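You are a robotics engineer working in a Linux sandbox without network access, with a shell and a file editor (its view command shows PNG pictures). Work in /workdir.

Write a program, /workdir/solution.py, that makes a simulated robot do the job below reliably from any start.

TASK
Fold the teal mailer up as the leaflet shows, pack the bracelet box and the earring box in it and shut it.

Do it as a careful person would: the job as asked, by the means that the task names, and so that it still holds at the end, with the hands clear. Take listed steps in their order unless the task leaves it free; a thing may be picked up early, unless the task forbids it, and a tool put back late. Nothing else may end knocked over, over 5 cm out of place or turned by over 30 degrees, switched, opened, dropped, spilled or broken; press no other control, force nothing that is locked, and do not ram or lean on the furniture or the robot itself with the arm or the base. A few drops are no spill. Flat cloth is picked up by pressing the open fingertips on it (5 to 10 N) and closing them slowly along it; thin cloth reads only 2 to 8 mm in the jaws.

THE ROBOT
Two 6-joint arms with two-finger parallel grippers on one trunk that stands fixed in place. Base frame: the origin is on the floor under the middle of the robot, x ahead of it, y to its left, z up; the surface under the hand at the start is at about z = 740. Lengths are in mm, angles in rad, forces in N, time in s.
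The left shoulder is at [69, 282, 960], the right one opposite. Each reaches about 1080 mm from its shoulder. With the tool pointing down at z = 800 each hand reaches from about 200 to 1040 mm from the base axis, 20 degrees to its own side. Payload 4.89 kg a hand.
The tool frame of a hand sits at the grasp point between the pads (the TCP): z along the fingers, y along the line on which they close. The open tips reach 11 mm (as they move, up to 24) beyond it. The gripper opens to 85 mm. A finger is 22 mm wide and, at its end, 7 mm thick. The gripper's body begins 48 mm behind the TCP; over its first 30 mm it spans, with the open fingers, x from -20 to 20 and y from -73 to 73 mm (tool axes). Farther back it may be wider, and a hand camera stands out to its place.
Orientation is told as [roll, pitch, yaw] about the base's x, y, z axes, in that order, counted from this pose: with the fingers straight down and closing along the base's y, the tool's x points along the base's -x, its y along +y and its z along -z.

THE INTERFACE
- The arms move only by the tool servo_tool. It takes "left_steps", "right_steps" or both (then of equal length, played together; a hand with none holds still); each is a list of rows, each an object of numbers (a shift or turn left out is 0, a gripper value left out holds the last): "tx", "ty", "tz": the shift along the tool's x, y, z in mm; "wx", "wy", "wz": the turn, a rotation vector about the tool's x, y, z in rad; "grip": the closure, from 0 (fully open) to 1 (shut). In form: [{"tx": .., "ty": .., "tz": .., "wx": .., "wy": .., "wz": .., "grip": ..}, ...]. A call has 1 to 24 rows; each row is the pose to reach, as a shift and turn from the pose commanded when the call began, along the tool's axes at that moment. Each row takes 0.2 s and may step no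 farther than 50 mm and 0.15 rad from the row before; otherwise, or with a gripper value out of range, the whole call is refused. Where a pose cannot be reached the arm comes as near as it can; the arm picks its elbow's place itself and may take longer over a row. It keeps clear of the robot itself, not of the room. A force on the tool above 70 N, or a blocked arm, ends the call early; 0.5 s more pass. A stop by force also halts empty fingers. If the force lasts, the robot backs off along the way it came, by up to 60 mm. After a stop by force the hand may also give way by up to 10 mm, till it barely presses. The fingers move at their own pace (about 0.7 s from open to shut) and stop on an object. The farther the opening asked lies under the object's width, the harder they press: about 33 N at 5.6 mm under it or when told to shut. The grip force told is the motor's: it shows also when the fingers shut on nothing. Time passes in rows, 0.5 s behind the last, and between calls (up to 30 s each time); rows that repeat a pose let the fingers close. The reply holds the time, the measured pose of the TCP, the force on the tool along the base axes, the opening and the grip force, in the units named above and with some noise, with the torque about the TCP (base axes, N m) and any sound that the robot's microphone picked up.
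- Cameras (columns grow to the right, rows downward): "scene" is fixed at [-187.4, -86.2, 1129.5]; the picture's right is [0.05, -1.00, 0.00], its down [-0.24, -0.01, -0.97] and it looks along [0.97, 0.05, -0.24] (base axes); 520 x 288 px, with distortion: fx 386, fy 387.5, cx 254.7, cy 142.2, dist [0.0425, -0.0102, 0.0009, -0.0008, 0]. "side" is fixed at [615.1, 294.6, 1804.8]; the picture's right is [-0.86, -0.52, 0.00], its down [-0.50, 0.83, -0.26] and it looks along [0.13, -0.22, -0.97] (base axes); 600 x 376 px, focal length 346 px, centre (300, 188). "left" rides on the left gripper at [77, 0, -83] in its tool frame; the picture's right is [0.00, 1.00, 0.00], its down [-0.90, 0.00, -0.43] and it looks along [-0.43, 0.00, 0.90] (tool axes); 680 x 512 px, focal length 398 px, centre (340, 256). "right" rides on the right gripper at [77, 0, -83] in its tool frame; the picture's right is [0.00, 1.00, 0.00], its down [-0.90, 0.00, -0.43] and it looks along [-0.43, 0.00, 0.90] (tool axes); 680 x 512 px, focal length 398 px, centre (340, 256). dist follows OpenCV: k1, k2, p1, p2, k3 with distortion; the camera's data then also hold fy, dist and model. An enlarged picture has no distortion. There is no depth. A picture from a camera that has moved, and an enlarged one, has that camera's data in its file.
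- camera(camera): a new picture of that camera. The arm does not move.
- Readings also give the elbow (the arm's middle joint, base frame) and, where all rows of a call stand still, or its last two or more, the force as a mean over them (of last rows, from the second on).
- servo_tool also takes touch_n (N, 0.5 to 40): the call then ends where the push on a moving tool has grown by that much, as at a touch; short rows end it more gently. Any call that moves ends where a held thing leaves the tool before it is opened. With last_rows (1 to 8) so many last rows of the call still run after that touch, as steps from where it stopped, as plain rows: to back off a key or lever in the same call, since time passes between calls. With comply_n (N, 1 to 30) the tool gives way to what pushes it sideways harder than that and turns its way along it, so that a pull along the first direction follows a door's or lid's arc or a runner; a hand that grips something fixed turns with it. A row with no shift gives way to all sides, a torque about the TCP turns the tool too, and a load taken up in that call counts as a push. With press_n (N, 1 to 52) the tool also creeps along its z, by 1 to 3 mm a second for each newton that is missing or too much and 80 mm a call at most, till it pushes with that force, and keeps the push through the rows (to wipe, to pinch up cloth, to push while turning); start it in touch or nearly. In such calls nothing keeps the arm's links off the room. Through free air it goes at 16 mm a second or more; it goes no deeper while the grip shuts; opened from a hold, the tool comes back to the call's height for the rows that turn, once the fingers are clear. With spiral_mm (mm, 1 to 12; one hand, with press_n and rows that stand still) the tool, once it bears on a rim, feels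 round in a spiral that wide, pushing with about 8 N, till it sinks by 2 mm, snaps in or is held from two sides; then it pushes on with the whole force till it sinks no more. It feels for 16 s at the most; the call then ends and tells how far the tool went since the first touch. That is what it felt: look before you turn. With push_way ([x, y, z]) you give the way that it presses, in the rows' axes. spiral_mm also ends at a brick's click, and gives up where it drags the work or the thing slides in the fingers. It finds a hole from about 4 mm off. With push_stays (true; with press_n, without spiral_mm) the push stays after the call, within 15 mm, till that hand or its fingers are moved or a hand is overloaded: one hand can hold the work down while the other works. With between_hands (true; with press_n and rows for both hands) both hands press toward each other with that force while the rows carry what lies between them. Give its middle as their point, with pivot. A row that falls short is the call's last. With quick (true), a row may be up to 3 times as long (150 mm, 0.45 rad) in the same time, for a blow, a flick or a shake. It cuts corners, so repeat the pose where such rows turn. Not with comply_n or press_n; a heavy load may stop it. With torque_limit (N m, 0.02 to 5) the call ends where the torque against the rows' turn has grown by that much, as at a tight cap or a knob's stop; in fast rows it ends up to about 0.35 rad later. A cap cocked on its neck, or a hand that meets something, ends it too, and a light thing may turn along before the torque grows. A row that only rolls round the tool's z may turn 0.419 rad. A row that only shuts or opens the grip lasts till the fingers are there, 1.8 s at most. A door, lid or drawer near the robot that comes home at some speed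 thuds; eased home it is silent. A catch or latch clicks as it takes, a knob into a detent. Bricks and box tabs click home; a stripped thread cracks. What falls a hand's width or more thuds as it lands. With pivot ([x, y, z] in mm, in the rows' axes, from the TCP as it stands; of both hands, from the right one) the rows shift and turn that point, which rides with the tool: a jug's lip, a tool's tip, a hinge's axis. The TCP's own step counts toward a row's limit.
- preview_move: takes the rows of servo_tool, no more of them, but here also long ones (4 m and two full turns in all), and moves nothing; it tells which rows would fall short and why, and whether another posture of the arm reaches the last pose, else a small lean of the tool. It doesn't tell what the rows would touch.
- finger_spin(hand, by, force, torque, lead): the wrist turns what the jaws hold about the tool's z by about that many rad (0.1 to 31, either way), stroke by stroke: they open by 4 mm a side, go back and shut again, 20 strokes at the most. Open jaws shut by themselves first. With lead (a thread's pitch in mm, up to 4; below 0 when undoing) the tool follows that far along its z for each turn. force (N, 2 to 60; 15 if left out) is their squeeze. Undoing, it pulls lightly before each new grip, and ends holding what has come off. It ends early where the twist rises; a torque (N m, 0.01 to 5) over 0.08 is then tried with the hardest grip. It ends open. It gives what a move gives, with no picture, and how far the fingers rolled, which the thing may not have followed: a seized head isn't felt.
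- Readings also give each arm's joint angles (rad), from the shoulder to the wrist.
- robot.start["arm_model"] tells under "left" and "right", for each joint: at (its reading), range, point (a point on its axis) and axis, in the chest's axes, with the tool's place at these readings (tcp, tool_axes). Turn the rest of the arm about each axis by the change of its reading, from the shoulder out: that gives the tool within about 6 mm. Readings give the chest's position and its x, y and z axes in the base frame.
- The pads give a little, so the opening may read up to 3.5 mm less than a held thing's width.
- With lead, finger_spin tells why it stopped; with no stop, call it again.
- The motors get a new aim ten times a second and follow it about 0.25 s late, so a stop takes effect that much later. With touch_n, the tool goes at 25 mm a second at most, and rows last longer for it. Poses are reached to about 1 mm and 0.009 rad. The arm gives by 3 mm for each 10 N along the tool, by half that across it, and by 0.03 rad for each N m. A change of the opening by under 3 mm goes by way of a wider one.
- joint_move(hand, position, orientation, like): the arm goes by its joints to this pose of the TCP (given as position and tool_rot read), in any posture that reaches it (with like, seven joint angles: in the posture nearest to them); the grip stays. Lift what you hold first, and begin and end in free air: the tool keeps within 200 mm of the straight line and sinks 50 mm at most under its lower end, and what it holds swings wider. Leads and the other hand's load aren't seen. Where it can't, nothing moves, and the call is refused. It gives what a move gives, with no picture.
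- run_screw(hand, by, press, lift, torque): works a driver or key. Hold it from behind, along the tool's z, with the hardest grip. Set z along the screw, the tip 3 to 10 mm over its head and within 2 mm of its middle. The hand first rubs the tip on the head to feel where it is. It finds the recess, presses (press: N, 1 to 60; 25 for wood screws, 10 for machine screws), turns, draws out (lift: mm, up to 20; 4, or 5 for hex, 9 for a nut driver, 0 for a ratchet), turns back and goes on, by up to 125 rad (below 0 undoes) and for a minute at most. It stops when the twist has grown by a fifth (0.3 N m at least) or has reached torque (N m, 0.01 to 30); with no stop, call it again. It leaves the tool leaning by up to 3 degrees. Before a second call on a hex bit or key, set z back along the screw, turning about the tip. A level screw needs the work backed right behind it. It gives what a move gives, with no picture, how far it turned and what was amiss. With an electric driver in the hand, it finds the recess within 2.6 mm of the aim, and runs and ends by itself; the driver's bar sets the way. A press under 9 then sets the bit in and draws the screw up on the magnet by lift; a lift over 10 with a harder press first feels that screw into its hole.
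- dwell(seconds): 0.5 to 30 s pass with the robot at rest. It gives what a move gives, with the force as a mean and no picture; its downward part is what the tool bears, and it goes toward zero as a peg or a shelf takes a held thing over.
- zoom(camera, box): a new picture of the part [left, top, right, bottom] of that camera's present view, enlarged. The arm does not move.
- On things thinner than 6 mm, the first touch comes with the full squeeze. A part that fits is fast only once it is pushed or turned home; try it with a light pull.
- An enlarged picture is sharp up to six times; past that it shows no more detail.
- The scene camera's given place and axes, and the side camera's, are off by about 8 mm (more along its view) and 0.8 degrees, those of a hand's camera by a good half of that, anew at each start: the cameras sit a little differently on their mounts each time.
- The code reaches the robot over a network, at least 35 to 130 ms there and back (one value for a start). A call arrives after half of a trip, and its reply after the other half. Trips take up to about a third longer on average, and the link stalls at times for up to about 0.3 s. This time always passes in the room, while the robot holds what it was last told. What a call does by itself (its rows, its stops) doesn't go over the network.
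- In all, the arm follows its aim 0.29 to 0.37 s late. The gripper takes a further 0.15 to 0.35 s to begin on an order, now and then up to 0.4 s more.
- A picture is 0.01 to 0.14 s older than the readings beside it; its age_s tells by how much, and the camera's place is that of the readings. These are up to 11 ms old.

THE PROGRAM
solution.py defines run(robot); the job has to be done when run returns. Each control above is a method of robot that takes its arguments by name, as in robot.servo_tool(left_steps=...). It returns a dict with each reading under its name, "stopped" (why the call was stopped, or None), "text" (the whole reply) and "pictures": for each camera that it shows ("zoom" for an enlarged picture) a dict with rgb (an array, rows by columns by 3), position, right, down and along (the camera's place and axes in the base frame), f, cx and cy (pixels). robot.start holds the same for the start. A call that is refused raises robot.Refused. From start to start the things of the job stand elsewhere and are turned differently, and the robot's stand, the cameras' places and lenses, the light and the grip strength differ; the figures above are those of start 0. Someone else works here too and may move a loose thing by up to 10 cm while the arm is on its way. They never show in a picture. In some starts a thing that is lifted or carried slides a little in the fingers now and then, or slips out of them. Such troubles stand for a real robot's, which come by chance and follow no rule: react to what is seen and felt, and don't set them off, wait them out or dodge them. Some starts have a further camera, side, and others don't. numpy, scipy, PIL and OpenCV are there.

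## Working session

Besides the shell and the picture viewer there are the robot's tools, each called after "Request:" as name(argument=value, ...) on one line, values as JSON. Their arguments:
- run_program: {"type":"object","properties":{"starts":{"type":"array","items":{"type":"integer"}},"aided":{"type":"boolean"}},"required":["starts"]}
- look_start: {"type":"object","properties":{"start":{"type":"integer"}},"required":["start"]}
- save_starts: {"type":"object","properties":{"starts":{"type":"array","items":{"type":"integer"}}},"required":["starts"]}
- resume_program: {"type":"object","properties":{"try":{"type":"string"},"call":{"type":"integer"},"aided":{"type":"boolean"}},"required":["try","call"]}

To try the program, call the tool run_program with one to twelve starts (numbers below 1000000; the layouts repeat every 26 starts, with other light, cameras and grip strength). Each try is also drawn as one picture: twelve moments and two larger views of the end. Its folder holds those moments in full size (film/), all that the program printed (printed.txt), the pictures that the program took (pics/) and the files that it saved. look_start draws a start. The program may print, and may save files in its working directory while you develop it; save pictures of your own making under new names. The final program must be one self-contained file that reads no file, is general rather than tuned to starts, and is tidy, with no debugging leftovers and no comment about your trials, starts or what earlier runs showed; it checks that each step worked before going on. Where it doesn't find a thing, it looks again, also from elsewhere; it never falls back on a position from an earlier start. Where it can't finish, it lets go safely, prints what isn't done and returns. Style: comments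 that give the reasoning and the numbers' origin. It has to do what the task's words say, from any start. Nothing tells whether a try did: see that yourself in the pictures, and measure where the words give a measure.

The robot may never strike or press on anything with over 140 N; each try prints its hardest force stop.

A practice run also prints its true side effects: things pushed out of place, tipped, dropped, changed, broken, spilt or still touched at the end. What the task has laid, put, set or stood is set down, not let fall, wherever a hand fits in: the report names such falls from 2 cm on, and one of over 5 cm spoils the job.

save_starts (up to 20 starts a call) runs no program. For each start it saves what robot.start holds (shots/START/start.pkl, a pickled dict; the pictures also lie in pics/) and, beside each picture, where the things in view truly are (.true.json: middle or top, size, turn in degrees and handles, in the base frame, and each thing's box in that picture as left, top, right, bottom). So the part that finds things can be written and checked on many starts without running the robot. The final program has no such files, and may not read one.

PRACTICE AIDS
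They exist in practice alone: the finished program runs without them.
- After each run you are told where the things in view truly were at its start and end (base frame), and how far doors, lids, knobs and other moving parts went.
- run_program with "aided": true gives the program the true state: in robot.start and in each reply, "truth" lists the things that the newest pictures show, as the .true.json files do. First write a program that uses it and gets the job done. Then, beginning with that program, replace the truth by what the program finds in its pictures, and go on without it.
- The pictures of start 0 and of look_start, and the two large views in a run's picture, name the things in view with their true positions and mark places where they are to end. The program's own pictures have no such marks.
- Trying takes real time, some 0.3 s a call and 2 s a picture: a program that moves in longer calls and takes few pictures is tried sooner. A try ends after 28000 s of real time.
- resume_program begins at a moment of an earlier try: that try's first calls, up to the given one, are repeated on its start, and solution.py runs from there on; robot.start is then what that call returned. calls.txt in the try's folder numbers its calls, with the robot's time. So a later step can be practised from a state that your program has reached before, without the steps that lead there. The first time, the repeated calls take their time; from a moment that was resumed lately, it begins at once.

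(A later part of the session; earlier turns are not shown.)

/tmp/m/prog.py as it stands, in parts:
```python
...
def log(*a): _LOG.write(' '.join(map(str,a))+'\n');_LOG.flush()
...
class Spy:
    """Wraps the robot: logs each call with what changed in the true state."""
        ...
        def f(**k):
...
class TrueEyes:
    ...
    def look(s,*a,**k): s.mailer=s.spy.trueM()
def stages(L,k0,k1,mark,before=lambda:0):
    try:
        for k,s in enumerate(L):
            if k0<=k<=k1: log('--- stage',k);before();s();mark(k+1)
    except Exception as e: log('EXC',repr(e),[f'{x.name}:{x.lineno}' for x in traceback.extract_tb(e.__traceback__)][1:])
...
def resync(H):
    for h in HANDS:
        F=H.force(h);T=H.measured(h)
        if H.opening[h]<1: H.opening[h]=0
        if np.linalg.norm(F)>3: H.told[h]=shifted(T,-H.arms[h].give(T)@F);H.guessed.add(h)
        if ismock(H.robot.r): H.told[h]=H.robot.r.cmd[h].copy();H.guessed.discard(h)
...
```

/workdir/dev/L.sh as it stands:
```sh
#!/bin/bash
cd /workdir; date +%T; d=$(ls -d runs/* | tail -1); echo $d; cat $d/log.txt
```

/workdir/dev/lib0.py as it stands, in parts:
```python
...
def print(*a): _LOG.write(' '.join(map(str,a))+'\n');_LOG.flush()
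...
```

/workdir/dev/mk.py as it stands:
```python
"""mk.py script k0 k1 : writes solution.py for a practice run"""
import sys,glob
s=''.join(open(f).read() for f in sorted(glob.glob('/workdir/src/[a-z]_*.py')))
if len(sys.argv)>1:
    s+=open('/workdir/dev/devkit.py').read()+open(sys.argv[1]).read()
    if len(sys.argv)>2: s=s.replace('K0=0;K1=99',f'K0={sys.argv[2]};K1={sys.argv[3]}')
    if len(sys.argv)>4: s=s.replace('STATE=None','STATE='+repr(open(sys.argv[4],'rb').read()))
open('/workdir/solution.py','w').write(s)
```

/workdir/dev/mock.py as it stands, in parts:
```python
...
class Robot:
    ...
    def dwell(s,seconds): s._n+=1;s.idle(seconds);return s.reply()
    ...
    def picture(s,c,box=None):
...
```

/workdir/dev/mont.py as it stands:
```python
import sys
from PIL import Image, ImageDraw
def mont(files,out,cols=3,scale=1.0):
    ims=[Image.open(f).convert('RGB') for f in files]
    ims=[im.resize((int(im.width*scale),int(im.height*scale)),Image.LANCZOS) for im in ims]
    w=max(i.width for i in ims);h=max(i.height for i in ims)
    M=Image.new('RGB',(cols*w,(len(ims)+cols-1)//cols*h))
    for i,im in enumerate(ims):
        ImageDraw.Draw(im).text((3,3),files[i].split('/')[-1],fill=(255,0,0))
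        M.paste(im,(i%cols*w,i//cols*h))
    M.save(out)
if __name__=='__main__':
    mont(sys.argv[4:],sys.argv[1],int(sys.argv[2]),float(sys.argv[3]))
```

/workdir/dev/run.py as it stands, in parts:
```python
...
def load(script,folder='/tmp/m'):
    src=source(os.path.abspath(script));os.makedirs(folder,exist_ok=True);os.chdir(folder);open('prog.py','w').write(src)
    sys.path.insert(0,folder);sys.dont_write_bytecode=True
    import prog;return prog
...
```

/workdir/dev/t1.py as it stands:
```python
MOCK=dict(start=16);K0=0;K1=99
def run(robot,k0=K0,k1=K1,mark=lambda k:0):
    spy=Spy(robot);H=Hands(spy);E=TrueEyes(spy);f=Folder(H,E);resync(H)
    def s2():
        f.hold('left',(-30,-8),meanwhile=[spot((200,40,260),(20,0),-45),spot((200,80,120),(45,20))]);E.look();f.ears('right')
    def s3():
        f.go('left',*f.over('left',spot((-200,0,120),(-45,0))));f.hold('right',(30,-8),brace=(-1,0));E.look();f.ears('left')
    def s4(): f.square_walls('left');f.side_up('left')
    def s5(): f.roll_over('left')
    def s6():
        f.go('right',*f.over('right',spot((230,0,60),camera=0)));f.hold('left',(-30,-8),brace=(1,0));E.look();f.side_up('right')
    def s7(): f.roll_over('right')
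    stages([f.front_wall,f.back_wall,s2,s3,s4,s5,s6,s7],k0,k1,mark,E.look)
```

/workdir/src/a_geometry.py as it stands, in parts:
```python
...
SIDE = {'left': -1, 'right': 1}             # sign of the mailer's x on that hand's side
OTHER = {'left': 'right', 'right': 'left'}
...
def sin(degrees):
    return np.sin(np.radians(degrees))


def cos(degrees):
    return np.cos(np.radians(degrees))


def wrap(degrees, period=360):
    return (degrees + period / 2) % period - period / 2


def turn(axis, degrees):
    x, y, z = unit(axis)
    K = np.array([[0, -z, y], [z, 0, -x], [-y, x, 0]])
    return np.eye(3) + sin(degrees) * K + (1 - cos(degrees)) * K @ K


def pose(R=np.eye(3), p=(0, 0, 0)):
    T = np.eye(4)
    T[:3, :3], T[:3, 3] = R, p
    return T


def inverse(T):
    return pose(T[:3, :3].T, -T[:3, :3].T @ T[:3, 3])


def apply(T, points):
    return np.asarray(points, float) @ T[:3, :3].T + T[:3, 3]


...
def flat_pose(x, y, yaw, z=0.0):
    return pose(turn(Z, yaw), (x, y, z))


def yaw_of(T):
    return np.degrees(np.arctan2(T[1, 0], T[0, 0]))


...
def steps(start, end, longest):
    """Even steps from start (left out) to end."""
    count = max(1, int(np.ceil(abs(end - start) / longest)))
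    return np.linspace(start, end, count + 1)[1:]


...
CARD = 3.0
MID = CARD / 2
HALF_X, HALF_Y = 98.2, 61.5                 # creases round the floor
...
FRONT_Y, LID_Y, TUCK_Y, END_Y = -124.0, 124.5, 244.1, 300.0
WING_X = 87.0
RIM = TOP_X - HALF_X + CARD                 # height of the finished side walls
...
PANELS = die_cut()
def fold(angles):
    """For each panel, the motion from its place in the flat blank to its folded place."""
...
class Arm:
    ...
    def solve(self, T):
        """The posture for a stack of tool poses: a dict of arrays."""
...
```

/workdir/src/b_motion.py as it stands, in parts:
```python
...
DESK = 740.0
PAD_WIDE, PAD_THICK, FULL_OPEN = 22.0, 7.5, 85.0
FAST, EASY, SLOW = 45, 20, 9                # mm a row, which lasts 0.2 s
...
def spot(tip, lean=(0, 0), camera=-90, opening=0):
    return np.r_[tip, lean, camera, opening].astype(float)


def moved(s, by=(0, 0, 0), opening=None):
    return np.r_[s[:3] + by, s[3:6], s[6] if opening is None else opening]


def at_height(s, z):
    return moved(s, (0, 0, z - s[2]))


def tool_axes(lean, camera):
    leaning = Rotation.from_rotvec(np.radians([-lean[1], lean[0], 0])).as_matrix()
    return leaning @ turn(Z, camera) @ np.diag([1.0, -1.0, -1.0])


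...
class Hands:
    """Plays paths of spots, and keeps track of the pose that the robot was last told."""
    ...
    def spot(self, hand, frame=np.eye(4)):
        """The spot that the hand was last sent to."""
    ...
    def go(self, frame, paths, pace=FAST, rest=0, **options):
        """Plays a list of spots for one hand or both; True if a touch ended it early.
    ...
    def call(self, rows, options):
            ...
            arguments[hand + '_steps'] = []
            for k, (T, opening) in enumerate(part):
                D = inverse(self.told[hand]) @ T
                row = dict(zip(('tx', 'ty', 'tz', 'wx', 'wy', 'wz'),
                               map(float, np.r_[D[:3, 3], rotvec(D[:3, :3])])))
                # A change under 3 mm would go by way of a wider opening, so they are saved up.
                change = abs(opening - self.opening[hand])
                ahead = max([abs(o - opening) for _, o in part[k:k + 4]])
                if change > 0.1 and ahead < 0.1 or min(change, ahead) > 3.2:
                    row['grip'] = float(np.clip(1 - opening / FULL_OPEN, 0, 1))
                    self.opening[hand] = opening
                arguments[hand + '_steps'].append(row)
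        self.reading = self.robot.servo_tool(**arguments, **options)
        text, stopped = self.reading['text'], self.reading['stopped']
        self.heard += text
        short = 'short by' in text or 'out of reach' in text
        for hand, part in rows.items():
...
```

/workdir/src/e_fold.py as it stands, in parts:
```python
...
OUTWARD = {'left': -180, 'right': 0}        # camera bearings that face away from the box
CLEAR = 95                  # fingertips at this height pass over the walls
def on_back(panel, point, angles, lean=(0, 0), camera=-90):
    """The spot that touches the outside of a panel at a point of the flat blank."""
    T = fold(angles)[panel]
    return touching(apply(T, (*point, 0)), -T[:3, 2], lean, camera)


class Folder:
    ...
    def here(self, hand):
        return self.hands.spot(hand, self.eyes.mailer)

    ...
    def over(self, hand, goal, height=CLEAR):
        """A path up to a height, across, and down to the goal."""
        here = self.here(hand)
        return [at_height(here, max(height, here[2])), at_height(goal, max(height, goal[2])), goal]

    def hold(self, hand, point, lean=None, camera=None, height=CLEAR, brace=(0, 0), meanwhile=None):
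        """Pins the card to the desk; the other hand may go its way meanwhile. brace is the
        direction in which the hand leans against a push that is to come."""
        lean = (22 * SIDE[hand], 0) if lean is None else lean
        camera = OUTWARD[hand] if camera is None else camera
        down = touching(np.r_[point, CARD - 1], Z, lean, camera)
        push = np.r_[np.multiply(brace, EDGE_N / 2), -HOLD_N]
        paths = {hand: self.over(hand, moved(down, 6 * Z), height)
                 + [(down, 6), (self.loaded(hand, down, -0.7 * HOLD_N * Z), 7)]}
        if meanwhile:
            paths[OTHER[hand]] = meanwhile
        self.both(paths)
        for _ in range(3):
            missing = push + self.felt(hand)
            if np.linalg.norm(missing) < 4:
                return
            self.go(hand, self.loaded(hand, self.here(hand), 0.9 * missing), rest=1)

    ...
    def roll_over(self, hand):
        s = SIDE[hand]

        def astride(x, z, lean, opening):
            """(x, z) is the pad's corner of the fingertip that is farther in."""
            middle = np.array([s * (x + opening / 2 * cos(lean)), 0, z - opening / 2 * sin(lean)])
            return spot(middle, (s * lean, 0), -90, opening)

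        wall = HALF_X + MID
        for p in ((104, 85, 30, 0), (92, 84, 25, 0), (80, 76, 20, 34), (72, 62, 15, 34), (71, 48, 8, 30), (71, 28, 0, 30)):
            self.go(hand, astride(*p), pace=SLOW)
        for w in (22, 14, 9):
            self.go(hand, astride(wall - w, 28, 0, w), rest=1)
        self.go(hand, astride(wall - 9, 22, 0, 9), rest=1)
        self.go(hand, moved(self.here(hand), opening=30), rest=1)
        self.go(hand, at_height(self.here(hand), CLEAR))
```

```bash
cd /workdir
python - <<'E'
p='src/e_fold.py';s=open(p).read()
a=s.index("        wall = HALF_X + MID\n        for p in")
s=s[:a]+'''        wall = HALF_X + MID
        self.go(hand, *[astride(*p) for p in ((104, 85, 30, 0), (92, 84, 25, 0), (92, 84, 25, 32), (80, 76, 20, 32), (72, 62, 15, 32),
                                             (70, 48, 8, 32), (69, 31, 0, 32))], pace=SLOW)
        self.go(hand, *[astride(wall - w, 31, 0, w) for w in (24, 24, 16, 16, 9)], rest=1)
        self.go(hand, (astride(wall - 9, 21, 0, 9), 4), rest=1)
        self.go(hand, moved(self.here(hand), opening=24), at_height(moved(self.here(hand), opening=24), CLEAR))

    def wing(self, hand):
        s = SIDE[hand]

        def push(a, lid):
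            lean = (s * 55, np.interp(a, (0, 60, 170), (5, 0, -16)))
            return on_back(f'{hand} lid wing', (s * (WING_X + 38), LID_Y + 48),
                           {'back wall': 86, 'lid': lid, f'{hand} lid wing': a}, lean)

        start = push(0, -20)
        self.go(hand, spot((s * 190, 0, 110), (s * 40, 0)), moved(start, (s * 55, 0, 0)), start)
        self.go(hand, *[push(a, 9 * cos(a)) for a in steps(-12, 170, 14)], push(174, -13), pace=EASY, rest=12)
        self.go(hand, *[push(a, 0) for a in steps(174, 60, 23)], moved(push(60, 0), (s * 50, 0, 0)))

    def tuck(self, hand):
        x, camera = 25 * SIDE[hand], OUTWARD[hand]

        def pinch(lid, tuck, opening=0, d=30):
            T = fold({'back wall': 86, 'lid': lid, 'tuck flap': tuck})['tuck flap']
            return spot(apply(T, (x, TUCK_Y + d, MID)), (0, 4 - lid - tuck), camera, opening)

        self.go(hand, *self.over(hand, pinch(-3, 7, 70), 265))
        self.go(hand, pinch(-3, 7, 70, 43), pinch(-3, 7))
        self.go(hand, *[pinch(-35 * k, 7 + 111 * k) for k in steps(0, 1, 0.1)], rest=2)
        self.go(hand, *[pinch(-35 + 20 * k, 118 - 58 * k) for k in steps(0, 1, 0.2)])
        self.go(hand, pinch(-15, 60, 30, 36), pinch(-15, 60, 30, 90), spot((8 * x, 0, 250), camera=camera))

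    def shut(self, hand):
        other, s = OTHER[hand], SIDE[hand]
        self.hold(other, (-s * 102, 0), top=RIM - 4.5, height=130)
        self.eyes.look()
        x, opening = -s * 5, 50

        def guide(lid, tuck, lean, d=36):
            """The front finger's pad corner lies on the tuck, d from its crease."""
            T = fold({'back wall': 86, 'lid': lid, 'tuck flap': tuck})['tuck flap']
            R = tool_axes((0, -lean), 0)
            p = apply(T, (x, TUCK_Y + d, 0))
            back = np.array([0, cos(lean), sin(lean)])
            p = p - T[:3, 2] * max(0, PAD_THICK * -back @ T[:3, 2])
            return spot(p + opening / 2 * back, (0, -lean), OUTWARD[hand], opening)

        start = guide(-30, 60, 0)
        self.go(hand, *self.over(hand, start, 270))
        for p in ((-10, 72, 0), (10, 80, 0), (30, 88, 5), (45, 100, 15), (58, 110, 22), (68, 108, 26), (77, 104, 30)):
            self.go(hand, guide(*p), pace=EASY)

        def press(lid, lean, opening, d=70):
            """The back finger's pad corner lies on the lid, d from its crease."""
            p = apply(fold({'back wall': 86, 'lid': lid})['lid'], (x, LID_Y + d, 0))
            return spot(p - opening / 2 * np.array([0, cos(lean), sin(lean)]), (0, -lean), OUTWARD[hand], opening)

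        for p in ((80, 14, 62), (88, 3, 62), (98, -10, 62, 80)):
            self.go(hand, press(*p), pace=SLOW)
        self.go(hand, self.here(hand), rest=15)
        self.go(hand, moved(self.here(hand), 60 * Z))
        self.go(other, moved(self.here(other), 70 * Z))
'''
s=s.replace("brace=(0, 0), meanwhile=None)","brace=(0, 0), meanwhile=None, top=CARD)").replace("np.r_[point, CARD - 1]","np.r_[point, top - 1]")
open(p,'w').write(s)
p='src/b_motion.py';s=open(p).read()
s=s.replace("min(change, ahead) > 3.2","min(change, ahead) > 6")
open(p,'w').write(s)
p='dev/t1.py';s=open(p).read()
s=s.replace("    stages([","""    def s8(): f.wing('right')
    def s9():
        f.go('left',*f.over('left',spot((-190,-20,110),(-40,0))));f.go('right',spot((170,-30,110),(30,0)));f.hold('right',(10,-14),lean=(15,-6));E.look();f.wing('left')
    def s10(): f.tuck('left')
    def s11():
        f.go('right',*f.over('right',spot((200,-20,150),camera=0)));f.shut('right')
    stages([""").replace("s6,s7]","s6,s7,s8,s9,s10,s11]")
open(p,'w').write(s)
E
python dev/run.py dev/t1.py 7 11 | cut -c1-190
```

```text
--- stage 7
[87] roll_over 192.0s R(84.8,-0.2,33.8)w32.2F(-1,0,5) | Ro=89 Rt=98 Ri=46 
[88] roll_over 193.8s R(95.0,-0.2,32.5)w9.7F(-2,1,2) | RBe=89 Ri=81  heard: a click
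[89] roll_over 195.2s R(94.9,-0.3,23.0)w9.6F(-2,0,3) | 
[90] roll_over 196.4s R(94.9,0.4,95.3)w24.0 | 
--- stage 8
[91] wing 199.0s R(125.5,98.1,101.7) | 
[92] wing 204.4s R(52.3,61.9,115.7)F(3,-4,0) | lid=-14 RFe=90 Rw=166 left_coup>lid
[93] wing 205.6s R(52.2,61.9,115.7)F(3,-4,0) | 
[94] wing 207.6s R(165.2,41.7,114.0) | lid=-1 Rw=98 
--- stage 9
[95] s9 211.4s L(-189.6,-19.8,110.7) | 
[96] s9 212.8s R(169.1,-30.2,109.6) | 
[97] hold 217.0s R(10.2,-13.5,5.3)F(-1,0,33) | right_coup>F
[98] hold 218.0s R(10.2,-13.5,5.0)F(-0,0,43) | right_coup>F
[99] wing 219.8s L(-125.4,97.9,103.1) | right_coup>F
[100] wing 225.2s L(-54.6,59.4,114.3)F(-4,-4,-0) | teal(566,-188,741,-91,0) lid=-14 Lw=160 Rw=93 right_body>Rw right_coup>F
[101] wing 226.4s L(-54.6,59.4,114.3)F(-3,-4,-0) | right_coup>F
[102] wing 228.4s L(-167.0,36.3,114.8) | lid=-2 Lw=94 right_coup>F
--- stage 10
[103] tuck 233.0s L(-24.3,80.1,212.6)w70.0 | right_coup>F
[104] tuck 234.0s L(-24.5,80.0,212.4)w2.7 | tuck=6 right_coup>F
[105] tuck 237.2s L(-24.5,110.4,164.7)w2.7F(0,-1,4) | lid=-33 tuck=116 right_coup>F NEAR 0 w3/w3
[106] tuck 238.8s L(-24.5,85.1,199.7)w2.7 | lid=-14 tuck=60 right_coup>F NEAR 4 w3/w3
[107] tuck 241.2s L(-199.7,-0.3,249.5) | lid=-12 tuck=57 right_coup>F
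--- stage 11
[108] s11 243.6s R(199.9,-18.3,150.6) | teal(564,-188,741,-90,0) right_coup>F
[109] hold 246.4s L(-101.6,1.9,63.3)F(0,-1,30) | 
[110] hold 247.4s L(-101.6,1.9,63.0)F(-0,-1,43) | 
[111] shut 250.2s R(-4.3,149.6,200.3)w50.0 | 
[112] shut 251.4s R(-4.5,92.3,205.0)w50.0 | lid=-5 
[113] shut 252.6s R(-4.6,43.0,189.4)w50.0F(1,1,2) | B=91 lid=7 tuck=72 
[114] shut 253.8s R(-4.5,4.6,162.9)w50.1F(2,-1,4) | lid=27 tuck=85 
[115] shut 254.8s R(-4.5,-13.0,136.1)w50.3F(2,-4,5) | lid=43 tuck=103 
[116] shut 255.8s R(-4.6,-20.9,110.9)w50.3F(2,-5,4) | B=86 lid=63 
[117] shut 256.6s R(-4.6,-27.8,92.7)w50.2F(2,-4,3) | lid=74 
[118] shut 257.4s R(-4.6,-32.3,75.9)w50.2F(1,-4,2) | lid=83 tuck=97 
[119] shut 258.4s R(-4.7,-31.3,76.3)w62.2F(1,1,4) | lid=77 tuck=94 
[120] shut 259.4s R(-4.8,-34.7,72.4)w62.0F(1,-0,4) | B=88 lid=84 tuck=92 
[121] shut 260.4s R(-4.9,-42.3,68.6)w62.2F(0,4,8) | B=91 lid=91 tuck=88 
[122] shut 264.2s R(-4.9,-42.3,68.6)w62.2F(0,4,8) | 
[123] shut 265.2s R(-5.3,-44.7,125.3)w62.0 | 
[124] shut 266.2s L(-102.0,-2.2,111.2) | 

12s real, sim 189..266s, peak 44N
```

```bash
cd /workdir && python - <<'E'
p='src/e_fold.py';s=open(p).read()
s=s.replace("""        self.hold(other, (-s * 102, 0), top=RIM - 4.5, height=130)
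        self.eyes.look()
        x, opening = -s * 5, 50""","""        x, opening = s * 5, 50""")
open(p,'w').write(s)
p='dev/t1.py';s=open(p).read()
s=s.replace("f.go('right',spot((170,-30,110),(30,0)));f.hold('right',(10,-14),lean=(15,-6))","f.hold('right',(102,-10),top=RIM-4.5)")
s=s.replace("f.go('right',*f.over('right',spot((200,-20,150),camera=0)));f.shut('right')","E.look();f.shut('left');spy.dwell(seconds=20)")
open(p,'w').write(s)
E
python dev/run.py dev/t1.py 9 11 | cut -c1-190 | grep 'NEAR\|>\|EXC\|SLACK\|dwell\|s11';python dev/mk.py dev/t1.py 8 11; tail -1 runs/019_start16/calls.txt
```

```text
[107] shut 242.1s L(-38.0,125.0,272.0)w50.0 |  SLACK -25 row 7 (left hand) is out of reach, short by 9 mm: slack -25 roll 57 up 1.00
EXC Failed('a hand could not get to where it was needed') ['s11:731', 'shut:629', 'go:419', 'go:337', 'call:701', 'call:386']
99 232.3 s servo_tool
```

Request:
resume_program(try="019_start16", call=99, aided=true)

```text
start 16: the program ran to its end; ended at 283 s after 17 calls; force stops 0; side effects: mailer right side is still touched; mailer right roll is still touched; picture: runs/020_start16/film.png
truly, at the start (base frame, mm): teal mailer middle [566.0, -188.0, 741.0], turned -90.0 degrees; bracelet box middle [769.0, 112.0, 753.0], turned 125.0 degrees; teal mailer inside top [570.0, -188.0, 743.0], turned -90.0 degrees; earring box middle [832.0, 22.0, 753.0], turned 35.0 degrees; teal mailer right outer wall middle [565.0, -318.0, 741.0], turned to 0.0 degrees (shut 90.0, open 0.0); teal mailer right wall top middle [565.0, -353.0, 741.0], turned to 0.0 degrees (shut 90.0, open 0.0); teal mailer right back ear middle [657.0, -311.0, 741.0], turned to 0.0 degrees (shut 90.0, open 0.0); teal mailer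 right front ear middle [474.0, -310.0, 741.0], turned to -0.0 degrees (shut 90.0, open 0.0); teal mailer right inner wall middle [565.0, -387.0, 741.0], turned to 0.0 degrees (shut 90.0, open 0.0); teal mailer back wall middle [659.0, -189.0, 741.0], turned to -0.0 degrees (shut 90.0, open 0.0); teal mailer front wall middle [473.0, -187.0, 741.0], turned to 0.0 degrees (shut 90.0, open 0.0); teal mailer left inner wall middle [568.0, 11.0, 741.0], turned to 0.0 degrees (shut 90.0, open 0.0); teal mailer right lid wing middle [751.0, -300.0, 741.0], turned to 0.0 degrees (shut 90.0, open 0.0); teal mailer left wall top middle [567.0, -23.0, 741.0], turned to 0.0 degrees (shut 90.0, open 0.0); wooden order tray middle [792.0, 79.0, 744.0], turned 35.0 degrees; teal mailer lid middle [751.0, -189.0, 741.0], turned to 0.0 degrees (shut 90.0, open 0.0)
truly, at the end (base frame, mm): teal mailer middle [566.0, -186.0, 742.0], turned -91.0 degrees; bracelet box middle [769.0, 112.0, 753.0], turned 125.0 degrees; earring box middle [832.0, 22.0, 753.0], turned 35.0 degrees; teal mailer right wall top middle [565.0, -281.0, 805.0], turned to 81.9 degrees (shut 90.0, open 0.0); teal mailer right outer wall middle [565.0, -285.0, 773.0], turned to 90.3 degrees (shut 90.0, open 0.0); teal mailer right inner wall middle [565.0, -277.0, 774.0], turned to 97.4 degrees (shut 90.0, open 0.0); teal mailer right front ear middle [528.0, -281.0, 774.0], turned to 89.9 degrees (shut 90.0, open 0.0); teal mailer right back ear middle [602.0, -282.0, 774.0], turned to 89.9 degrees (shut 90.0, open 0.0); teal mailer right lid wing middle [626.0, -271.0, 869.0], turned to 98.4 degrees (shut 90.0, open 0.0); teal mailer tuck flap middle [646.0, -188.0, 942.0], turned to 52.5 degrees (shut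 90.0, open 0.0); teal mailer front wall middle [501.0, -186.0, 773.0], turned to 84.9 degrees (shut 90.0, open 0.0); teal mailer back wall middle [631.0, -187.0, 773.0], turned to 84.0 degrees (shut 90.0, open 0.0); teal mailer lid middle [649.0, -188.0, 862.0], turned to -8.5 degrees (shut 90.0, open 0.0); teal mailer left lid wing middle [627.0, -104.0, 869.0], turned to 98.5 degrees (shut 90.0, open 0.0); teal mailer left wall top middle [567.0, -91.0, 806.0], turned to 80.3 degrees (shut 90.0, open 0.0); teal mailer left inner wall middle [567.0, -95.0, 775.0], turned to 98.9 degrees (shut 90.0, open 0.0)
truly, parts that move: teal mailer right outer wall turns from 90 (shut) to 0 (open) degrees: 0 at the start, -0.1 to 90.9 on the way, 90.3 at the end; teal mailer right wall top turns from 90 (shut) to 0 (open) degrees: 0 at the start, 0 to 93.1 on the way, 81.9 at the end; teal mailer right back ear turns from 90 (shut) to 0 (open) degrees: 0 at the start, 0 to 97 on the way, 89.9 at the end; teal mailer right front ear turns from 90 (shut) to 0 (open) degrees: -0 at the start, -0 to 96.7 on the way, 89.9 at the end; teal mailer right inner wall turns from 90 (shut) to 0 (open) degrees: 0 at the start, 0 to 104.8 on the way, 97.4 at the end; teal mailer back wall turns from 90 (shut) to 0 (open) degrees: -0 at the start, -0 to 85.3 on the way, 84 at the end; teal mailer front wall turns from 90 (shut) to 0 (open) degrees: 0 at the start, 0 to 84.9 on the way, 84.9 at the end; teal mailer left inner wall turns from 90 (shut) to 0 (open) degrees: 0 at the start, 0 to 109 on the way, 98.9 at the end
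```

```bash
cd /workdir && dev/L.sh | cut -c1-170
```

```text
15:28:21
runs/020_start16
--- stage 8
[1] wing 235.1s/161 l46N R(125.4,97.0,102.2) | RBe=90 
[2] wing 240.7s/177 l46N R(50.9,63.3,115.5)F(0,-2,1) | Rw=172 lid=-6 
[3] wing 242.0s/180 l47N R(50.9,63.3,115.5)F(-0,-2,1) | 
[4] wing 244.1s/186 l46N R(164.4,41.6,113.0) | Rw=98 lid=-2 
--- stage 9
[5] s9 249.0s/194 L(-187.5,-15.8,115.4) | 
[6] hold 253.2s/201 R(102.9,-7.7,62.8)F(2,0,24) | 
[7] hold 254.3s/205 R(103.2,-7.7,62.6)F(1,2,45) | 
[8] wing 257.2s/212 L(-125.3,95.9,101.7) r45N | 
[9] wing 262.7s/228 L(-51.9,62.4,113.9)F(-1,-2,-0) r45N | teal(565,-186,743,-90,1) Lw=172 lid=-7 
[10] wing 264.1s/231 L(-51.8,62.5,113.8)F(-1,-2,-0) r46N | 
[11] wing 266.2s/237 L(-165.7,41.6,113.3) r44N | Lw=99 
--- stage 10
[12] tuck 270.9s/250 L(-24.3,80.6,213.1)w70.1F(0,0,-1) r45N | lid=-2 
[13] tuck 272.8s/255 L(-25.3,80.8,212.3)w2.8 r45N | tuck=6 lid=0 
[14] tuck 276.1s/267 L(-28.7,109.8,166.3)w3.2F(-6,-0,5) r44N | teal(566,-186,741,-91,0) tuck=115 lid=-30  the left forearm leant on something, up to 15 N
[15] tuck 277.9s/272 L(-28.1,83.0,200.4)w3.2F(-4,1,4) r45N | tuck=59 lid=-11  the left forearm leant on something, up to 15 N
[16] tuck 280.4s/279 L(-200.5,-5.5,247.9) r44N | lid=-8 tuck=52 
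--- stage 11
[17] shut 282.6s/285 L(-24.2,132.5,268.0)w50.3 r45N | 
EXC Failed('a hand could not get to where it was needed') ['s11:731', 'shut:629', 'go:419', 'go:337', 'call:701', 'call:386']
```

```bash
cd /workdir && ls runs/020_start16/film; python dev/mont.py dev/a.png 2 0.8 $(ls runs/020_start16/film/* | tail -4)
```

```text
00_157s.png
01_167s.png
02_177s.png
03_189s.png
04_201s.png
05_212s.png
06_212s.png
07_224s.png
08_241s.png
09_254s.png
10_271s.png
11_283s.png
```

View /workdir/dev/a.png

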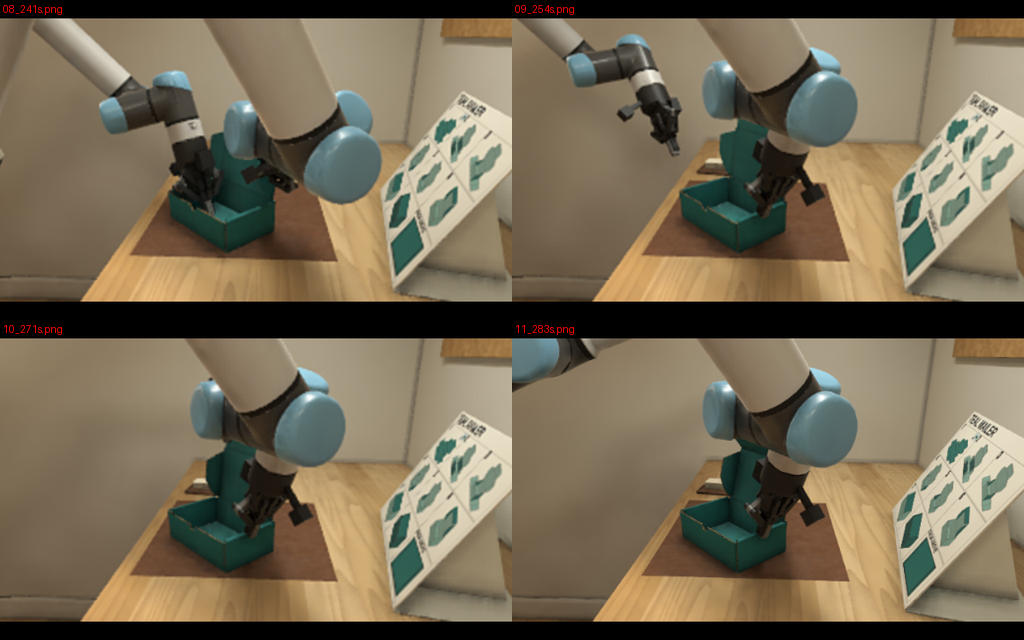

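```bash
cd /workdir && cat > dev/t3.py <<'E'
MOCK=dict(start=16);K0=0;K1=99
def run(robot,k0=K0,k1=K1,mark=lambda k:0):
    spy=Spy(robot);H=Hands(spy);E=TrueEyes(spy);f=Folder(H,E);resync(H)
    def s0():
        log({k:v for k,v in robot.start.items() if 'joint' in k or 'elbow' in k});log(H.arms['left'].solve(H.told['left']))
        spy.camera(camera='side');spy.camera(camera='scene')
        def pinch(lid, tuck, opening=0, d=30):
            T = fold({'back wall': 86, 'lid': lid, 'tuck flap': tuck})['tuck flap']
            return spot(apply(T, (-25, TUCK_Y + d, MID)), (0, 4 - lid - tuck), -180, opening)
        f.go('left',pinch(-25,90),pinch(-15,60),pinch(-15, 60, 30, 36), pinch(-15, 60, 30, 90), spot((-200, 0, 250), camera=-180))
        f.go('right',*f.over('right',spot((200,-20,150),camera=0)));f.hold('left',(-102,-10),top=RIM-4.5);E.look()
        f.shut('right');spy.dwell(seconds=20);spy.camera(camera='right')
    stages([s0],k0,k1,mark,E.look)
E
python dev/mk.py dev/t3.py
```

```text
(no output)
```

Request:
resume_program(try="020_start16", call=113, aided=true)

```text
start 16: the program ran to its end; ended at 330 s after 22 calls; force stops 0; side effects: none; picture: runs/021_start16/film.png
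truly, at the start (base frame, mm): teal mailer middle [566.0, -188.0, 741.0], turned -90.0 degrees; bracelet box middle [769.0, 112.0, 753.0], turned 125.0 degrees; teal mailer inside top [570.0, -188.0, 743.0], turned -90.0 degrees; earring box middle [832.0, 22.0, 753.0], turned 35.0 degrees; teal mailer right outer wall middle [565.0, -318.0, 741.0], turned to 0.0 degrees (shut 90.0, open 0.0); teal mailer right wall top middle [565.0, -353.0, 741.0], turned to 0.0 degrees (shut 90.0, open 0.0); teal mailer right back ear middle [657.0, -311.0, 741.0], turned to 0.0 degrees (shut 90.0, open 0.0); teal mailer right front ear middle [474.0, -310.0, 741.0], turned to -0.0 degrees (shut 90.0, open 0.0); teal mailer right inner wall middle [565.0, -387.0, 741.0], turned to 0.0 degrees (shut 90.0, open 0.0); teal mailer back wall middle [659.0, -189.0, 741.0], turned to -0.0 degrees (shut 90.0, open 0.0); teal mailer front wall middle [473.0, -187.0, 741.0], turned to 0.0 degrees (shut 90.0, open 0.0); teal mailer left inner wall middle [568.0, 11.0, 741.0], turned to 0.0 degrees (shut 90.0, open 0.0); teal mailer right lid wing middle [751.0, -300.0, 741.0], turned to 0.0 degrees (shut 90.0, open 0.0); teal mailer left wall top middle [567.0, -23.0, 741.0], turned to 0.0 degrees (shut 90.0, open 0.0); wooden order tray middle [792.0, 79.0, 744.0], turned 35.0 degrees; teal mailer lid middle [751.0, -189.0, 741.0], turned to 0.0 degrees (shut 90.0, open 0.0)
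truly, at the end (base frame, mm): teal mailer middle [564.0, -186.0, 741.0], turned -91.0 degrees; bracelet box middle [769.0, 112.0, 753.0], turned 125.0 degrees; teal mailer inside top [568.0, -186.0, 743.0], turned -91.0 degrees; earring box middle [832.0, 22.0, 753.0], turned 35.0 degrees; teal mailer left wall top middle [566.0, -91.0, 805.0], turned to 80.5 degrees (shut 90.0, open 0.0); teal mailer lid middle [564.0, -186.0, 802.0], turned to 91.0 degrees (shut 90.0, open 0.0); teal mailer left lid wing middle [566.0, -102.0, 779.0], turned to 98.4 degrees (shut 90.0, open 0.0); teal mailer left inner wall middle [566.0, -94.0, 775.0], turned to 98.7 degrees (shut 90.0, open 0.0); teal mailer left outer wall middle [566.0, -87.0, 773.0], turned to 89.6 degrees (shut 90.0, open 0.0); teal mailer left front ear middle [529.0, -90.0, 774.0], turned to 89.5 degrees (shut 90.0, open 0.0); teal mailer tuck flap middle [505.0, -185.0, 772.0], turned to 88.5 degrees (shut 90.0, open 0.0); teal mailer front wall middle [499.0, -184.0, 773.0], turned to 84.0 degrees (shut 90.0, open 0.0); teal mailer right wall top middle [562.0, -281.0, 805.0], turned to 82.0 degrees (shut 90.0, open 0.0); teal mailer right lid wing middle [562.0, -269.0, 779.0], turned to 98.3 degrees (shut 90.0, open 0.0); teal mailer right front ear middle [525.0, -280.0, 774.0], turned to 89.5 degrees (shut 90.0, open 0.0); teal mailer right inner wall middle [562.0, -277.0, 774.0], turned to 97.3 degrees (shut 90.0, open 0.0)
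truly, parts that move: teal mailer right outer wall turns from 90 (shut) to 0 (open) degrees: 0 at the start, 0 to 90.4 on the way, 89.6 at the end; teal mailer right wall top turns from 90 (shut) to 0 (open) degrees: 0 at the start, 0 to 82 on the way, 82 at the end; teal mailer right back ear turns from 90 (shut) to 0 (open) degrees: 0 at the start, 0 to 0 on the way, 0 at the end; teal mailer right front ear turns from 90 (shut) to 0 (open) degrees: -0 at the start, -0 to 90 on the way, 89.5 at the end; teal mailer right inner wall turns from 90 (shut) to 0 (open) degrees: 0 at the start, 0 to 97.9 on the way, 97.3 at the end; teal mailer back wall turns from 90 (shut) to 0 (open) degrees: -0 at the start, -0 to 91.2 on the way, 91.2 at the end; teal mailer front wall turns from 90 (shut) to 0 (open) degrees: 0 at the start, 0 to 84.9 on the way, 84 at the end; teal mailer left inner wall turns from 90 (shut) to 0 (open) degrees: 0 at the start, 0 to 99 on the way, 98.7 at the end
```

```bash
cd /workdir && dev/L.sh | cut -c1-400; ls runs/021*/pics;  python dev/mont.py dev/a.png 3 1 $(ls runs/021*/pics/*.png | tail -3)
```

```text
15:34:02
runs/021_start16
--- stage 0
{'left_joint angles': [0.822, 1.101, 0.0, 1.316, 3.714, 2.37, -1.372], 'left_elbow': [313.5, 136.3, 1152.2], 'right_joint angles': [-0.223, 0.323, 0.0, 2.159, 2.407, 1.171, -1.812], 'right_elbow': [189.6, -444.9, 1362.4], "left joints allow a turn about the tool's z of": [1.571, -4.363]}
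{'slack': np.float64(167.76808497396883), 'span': np.float64(649.2499847967902), 'far': np.float64(681.3593732582485), 'upright': np.float64(0.6954962592780031), 'roll': np.float64(78.49840861412336), 'wrist': array([ 414.4, -160.5,  953.7]), 'link': array([ 0.2, -0.2,  1. ]), 'across': array([ 0.7,  0.7, -0. ]), 'elbow': array([ 317.2,  141.8, 1150. ])}
[1] s0 camera side | 
[2] s0 camera scene | LBe=90 
[3] s0 280.0s/125 L(-200.4,-0.9,248.4) r45N | lid=-9 tuck=53  the left forearm leant on something, up to 16 N
[4] s0 282.9s/130 R(197.2,-19.0,153.1) | teal(564,-186,741,-91,0) Lo=90 
[5] hold 285.8s/134 L(-101.3,-6.2,63.3)F(-0,3,28) | 
[6] hold 286.9s/137 L(-101.6,-6.2,63.1)F(1,-0,42) | 
[7] shut 289.9s/144 l42N R(6.6,152.8,197.4)w50.1 | 
[8] shut 291.2s/147 l41N R(5.2,94.0,202.9)w50.1 | tuck=57 lid=-2 
[9] shut 292.6s/152 l41N R(4.8,45.1,187.6)w50.1 | tuck=71 lid=15 B=86 
[10] shut 293.9s/156 l41N R(5.9,6.7,161.0)w50.1F(-0,-1,4) | tuck=90 lid=26 B=91 
[11] shut 295.1s/159 l42N R(6.0,-11.5,134.0)w50.5F(1,-3,4) | tuck=106 lid=42 
[12] shut 296.2s/162 l41N R(5.8,-20.4,109.3)w51.2F(-2,-7,4) | tuck=116 lid=57 
[13] shut 297.1s/165 l41N R(5.7,-25.8,92.0)w50.6F(-1,-3,2) | tuck=113 lid=64 
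[14] shut 299.1s/170 l42N R(6.4,-30.0,76.1)w50.0F(-1,-2,2) | tuck=111 lid=70 
[15] shut 300.9s/174 l42N R(6.1,-30.5,75.4)w62.5F(0,1,3) | tuck=96 lid=74 
[16] shut 302.0s/176 l42N R(5.8,-33.3,72.4)w62.5F(-0,1,3) | lid=82 tuck=94 
[17] shut 303.2s/178 l42N R(5.8,-41.4,68.7)w63.2F(1,3,7) | lid=91 tuck=88 
[18] shut 307.1s/183 l41N R(5.8,-41.7,68.8)w63.2F(-0,3,6) | 
[19] shut 308.3s/185 l41N R(5.2,-43.0,125.7)w62.4 | 
[20] shut 309.6s/186 L(-104.0,-9.1,112.0) | 
[21] s0 330.1s/198 | 
[22] s0 camera right | LFe=90 
152_side.json
152_side.png
153_scene.json
153_scene.png
176_right.json
176_right.png
```

View /workdir/dev/a.png

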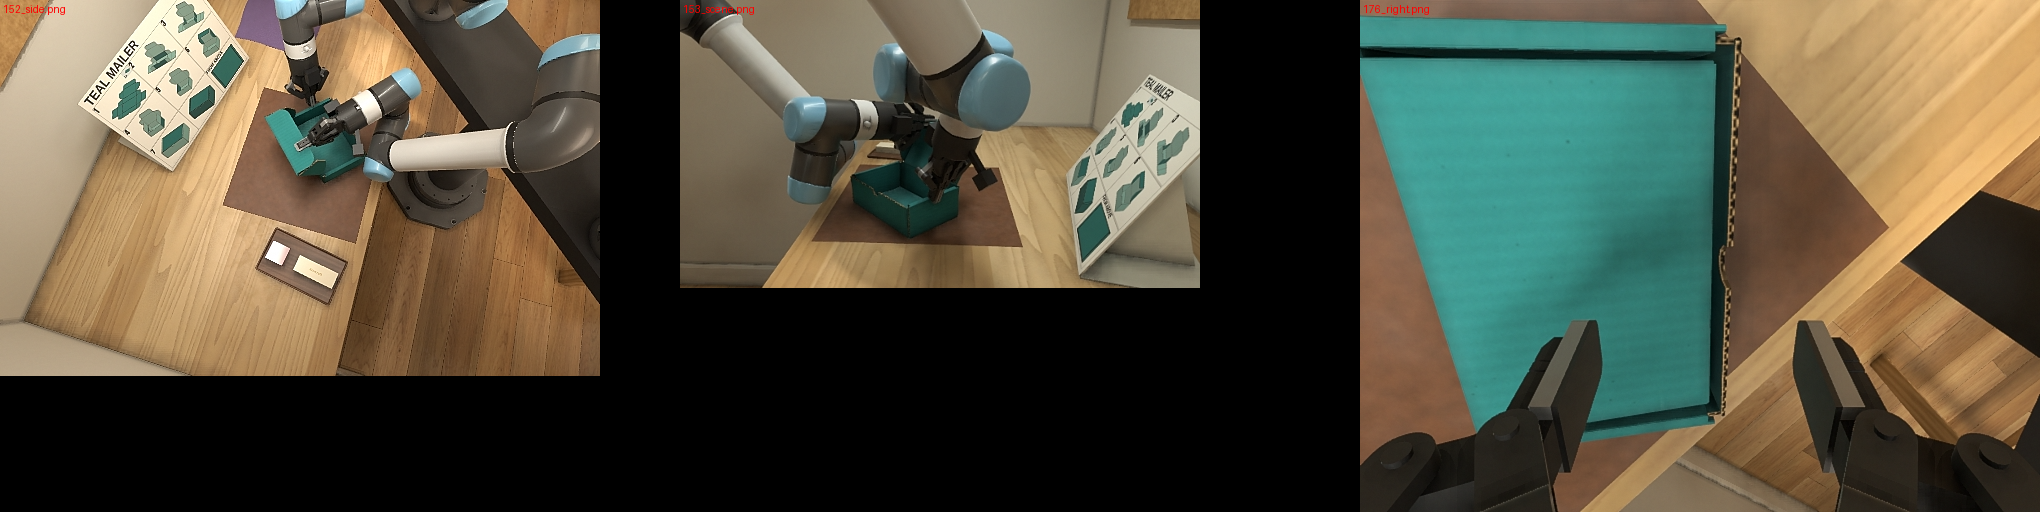

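```bash
cd /workdir
cat > src/c_vision.py <<'E'


# ----------------------------------------------------------------------------
# Pictures. Colours are told by the ratios of their channels, which hardly
# change with the light.
# ----------------------------------------------------------------------------
CELL = 5.0                                  # mm to a cell of the desk's map
MAP_X, MAP_Y = np.arange(0, 1400, CELL), np.arange(-900, 1050, CELL)
MAP = np.stack(np.meshgrid(MAP_X, MAP_Y, [DESK], indexing='ij'), -1)[:, :, 0]


class View:
    def __init__(self, picture, hand=None, mount=np.eye(4)):
        self.hand, self.rgb = hand, np.asarray(picture['rgb'], np.float32)
        u, _, v = np.linalg.svd(np.c_[picture['right'], picture['down'], picture['along']])
        self.nominal = pose(u @ v, picture['position'])
        self.pose = self.nominal @ mount
        self.focal = np.array([picture['f'], picture.get('fy', picture['f'])])
        self.centre = np.array([picture['cx'], picture['cy']]) - 0.5

    def pixels(self, points):
        p = apply(inverse(self.pose), points)
        return self.centre + self.focal * p[..., :2] / np.maximum(p[..., 2:], 1e-3)

    def shows(self, pixels, margin=2):
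        return ((pixels > margin) & (pixels < np.array(self.rgb.shape[1::-1]) - 1 - margin)).all(-1)

    def at(self, pixels):
        """The colours at a 2-D array of pixels; black outside the picture."""
        return cv2.remap(self.rgb, np.clip(pixels, -9, 9999).astype(np.float32), None, cv2.INTER_LINEAR)


def tints(rgb):
    """Green over red and blue over green, as logarithms, and the brightness."""
    r, g, b = np.moveaxis(np.log(rgb + 6), -1, 0)
    return g - r, b - g, rgb.max(-1)


def is_teal(rgb):
    green, blue, bright = tints(rgb)
    return (green > 0.22) & (blue < 0.3 * green) & (bright > 20)


def is_brown(rgb):
    green, blue, bright = tints(rgb)
    return (green < -0.08) & (blue < -0.1) & (green + blue < -0.35) & (bright > 60)


def search_blank(views):
    """Slides the blank's outline over the desk's map: its pose, and how much of it is teal."""
    grid, cell = MAP[::2, ::2], 2 * CELL
    seen = [view.at(view.pixels(grid)) for view in views]
    votes = sum(is_teal(rgb).astype(np.float32) - is_brown(rgb) for rgb in seen).clip(-1, 1)
    best = (-np.inf,)
    for yaw in range(0, 360, 4):
        shape = np.zeros((71, 71), np.uint8)
        for *_, outline in PANELS.values():
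            corners = (outline @ turn(Z, yaw).T)[:, 1::-1] / cell + 35
            cv2.fillPoly(shape, [np.int32(corners * 16)], 1, shift=4)
        border = cv2.dilate(shape, np.ones((7, 7))) - shape
        inside = cv2.filter2D(votes, -1, np.float32(shape))
        score = inside - cv2.filter2D(votes.clip(0), -1, np.float32(border))
        i = np.unravel_index(score.argmax(), score.shape)
        best = max(best, (score[i], *grid[i][:2], yaw, inside[i] / shape.sum()))
    return flat_pose(*best[1:4], DESK), best[4]
E
cat > dev/src.py <<'E'
import glob,sys,pickle,json,time
for _f in sorted(glob.glob('/workdir/src/[a-z]_*.py')): exec(compile(open(_f).read(),_f,'exec'))
np.set_printoptions(precision=1,suppress=True,linewidth=220)
def truth(s):
    T={}
    for f in glob.glob(f'/workdir/shots/{s%26}/pics/*.true.json'):
        for t in json.load(open(f))['things']: T[t['name']]=t
    return T
def start(s): return pickle.load(open(f'/workdir/shots/{s}/start.pkl','rb'))
def pic(f): return dict(json.load(open(f[:-4]+'.json')),rgb=cv2.imread(f)[...,::-1])
def grid(ims,cols,out='/workdir/dev/a.png'):
    ims=[np.uint8(np.clip(i,0,255))[...,::-1] for i in ims]
    while len(ims)%cols: ims.append(ims[0]*0)
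    cv2.imwrite(out,np.vstack([np.hstack(ims[i:i+cols]) for i in range(0,len(ims),cols)]))
E
cat > dev/v1.py <<'E'
from src import *
for s in range(26):
    P=start(s)['pictures'];t=truth(s)['teal mailer'];t0=time.time()
    M,q=search_blank([View(p) for k,p in P.items() if k!='side'])
    print(s,M[:2,3]-t['centre'][:2],wrap(yaw_of(M)-t['yaw']).round(),round(q,2),np.array(P['scene']['position']),round(time.time()-t0,1),P['left']['f'],P['left']['rgb'].shape)
print(P['left'].keys(),P['left']['along'],P['left']['position'])
E
python dev/v1.py
```

```text
0 [ 6. -6.] -0.0 0.95 [-187.4  -86.2 1129.5] 0.3 398.2 (512, 680, 3)
1 [20.  9.] -2.0 0.91 [ 163.9 -505.3 1198.9] 0.3 398.2 (512, 680, 3)
2 [-26.  -4.] 1.0 0.88 [-155.1 -130.8 1166. ] 0.3 398.2 (512, 680, 3)
3 [1. 6.] -1.0 0.89 [ 531.1 -463.  1043.8] 0.3 398.2 (512, 680, 3)
4 [-9. -3.] 1.0 0.92 [-111.2 -181.  1126.8] 0.3 398.2 (512, 680, 3)
5 [-1. -7.] -2.0 0.89 [-314.1 -726.2 1194.2] 0.3 398.2 (512, 680, 3)
6 [  4. -13.] 1.0 0.78 [ 167.2 -955.6 1245.4] 0.3 398.2 (512, 680, 3)
7 [ 7. -7.] -1.0 0.95 [ 181.7 -693.6 1116.5] 0.3 398.2 (512, 680, 3)
8 [ 6. -1.] -0.0 0.94 [ -70.   161.6 1160.2] 0.3 398.2 (512, 680, 3)
9 [13.  6.] 0.0 0.96 [ -63.  -732.9 1154. ] 0.3 398.2 (512, 680, 3)
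10 [9. 6.] 0.0 0.92 [ -59.2 -154.2 1122.2] 0.3 398.2 (512, 680, 3)
11 [ 5. -4.] 0.0 0.88 [ 220.5 -770.3 1046.4] 0.3 398.2 (512, 680, 3)
12 [  4. -14.] 1.0 0.95 [ -21.9 -158.2 1256.4] 0.3 398.2 (512, 680, 3)
13 [ -7. -10.] 2.0 0.91 [  -6.3 -660.1 1106.8] 0.3 398.2 (512, 680, 3)
14 [-22.  -6.] 1.0 0.83 [-122.2 -475.8 1199.4] 0.3 398.2 (512, 680, 3)
15 [ 4. -4.] -1.0 0.85 [ 546.7 -448.1 1083.7] 0.3 398.2 (512, 680, 3)
16 [4. 8.] -2.0 0.9 [ 118.5 -772.8 1126.7] 0.3 398.2 (512, 680, 3)
17 [9. 4.] 0.0 0.92 [  52.1 -658.1 1234.1] 0.3 398.2 (512, 680, 3)
18 [1. 8.] 0.0 0.87 [-171.8 -903.  1170.2] 0.3 398.2 (512, 680, 3)
19 [13.  0.] 2.0 0.9 [-300.6 -836.5 1322.3] 0.3 398.2 (512, 680, 3)
20 [5. 8.] -0.0 0.94 [-114.2  -84.6 1095. ] 0.3 398.2 (512, 680, 3)
21 [2. 5.] -1.0 0.95 [ 116.4 -618.4 1184.8] 0.3 398.2 (512, 680, 3)
22 [ 1. 34.] 1.0 0.91 [ 373.9 -490.9 1143.9] 0.3 398.2 (512, 680, 3)
23 [-6.  8.] 1.0 0.93 [-693.6  199.3 1485.2] 0.3 398.2 (512, 680, 3)
24 [17.  4.] -2.0 0.88 [ -97.6 -585.8 1215.3] 0.3 398.2 (512, 680, 3)
25 [-9. -1.] 0.0 0.93 [-340.2 -137.3 1138.8] 0.3 398.2 (512, 680, 3)
dict_keys(['position', 'right', 'down', 'along', 'f', 'cx', 'cy', 'age_s', 'rgb']) [ 0.4  0.  -0.9] [ 299.   635.8 1105.5]
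```

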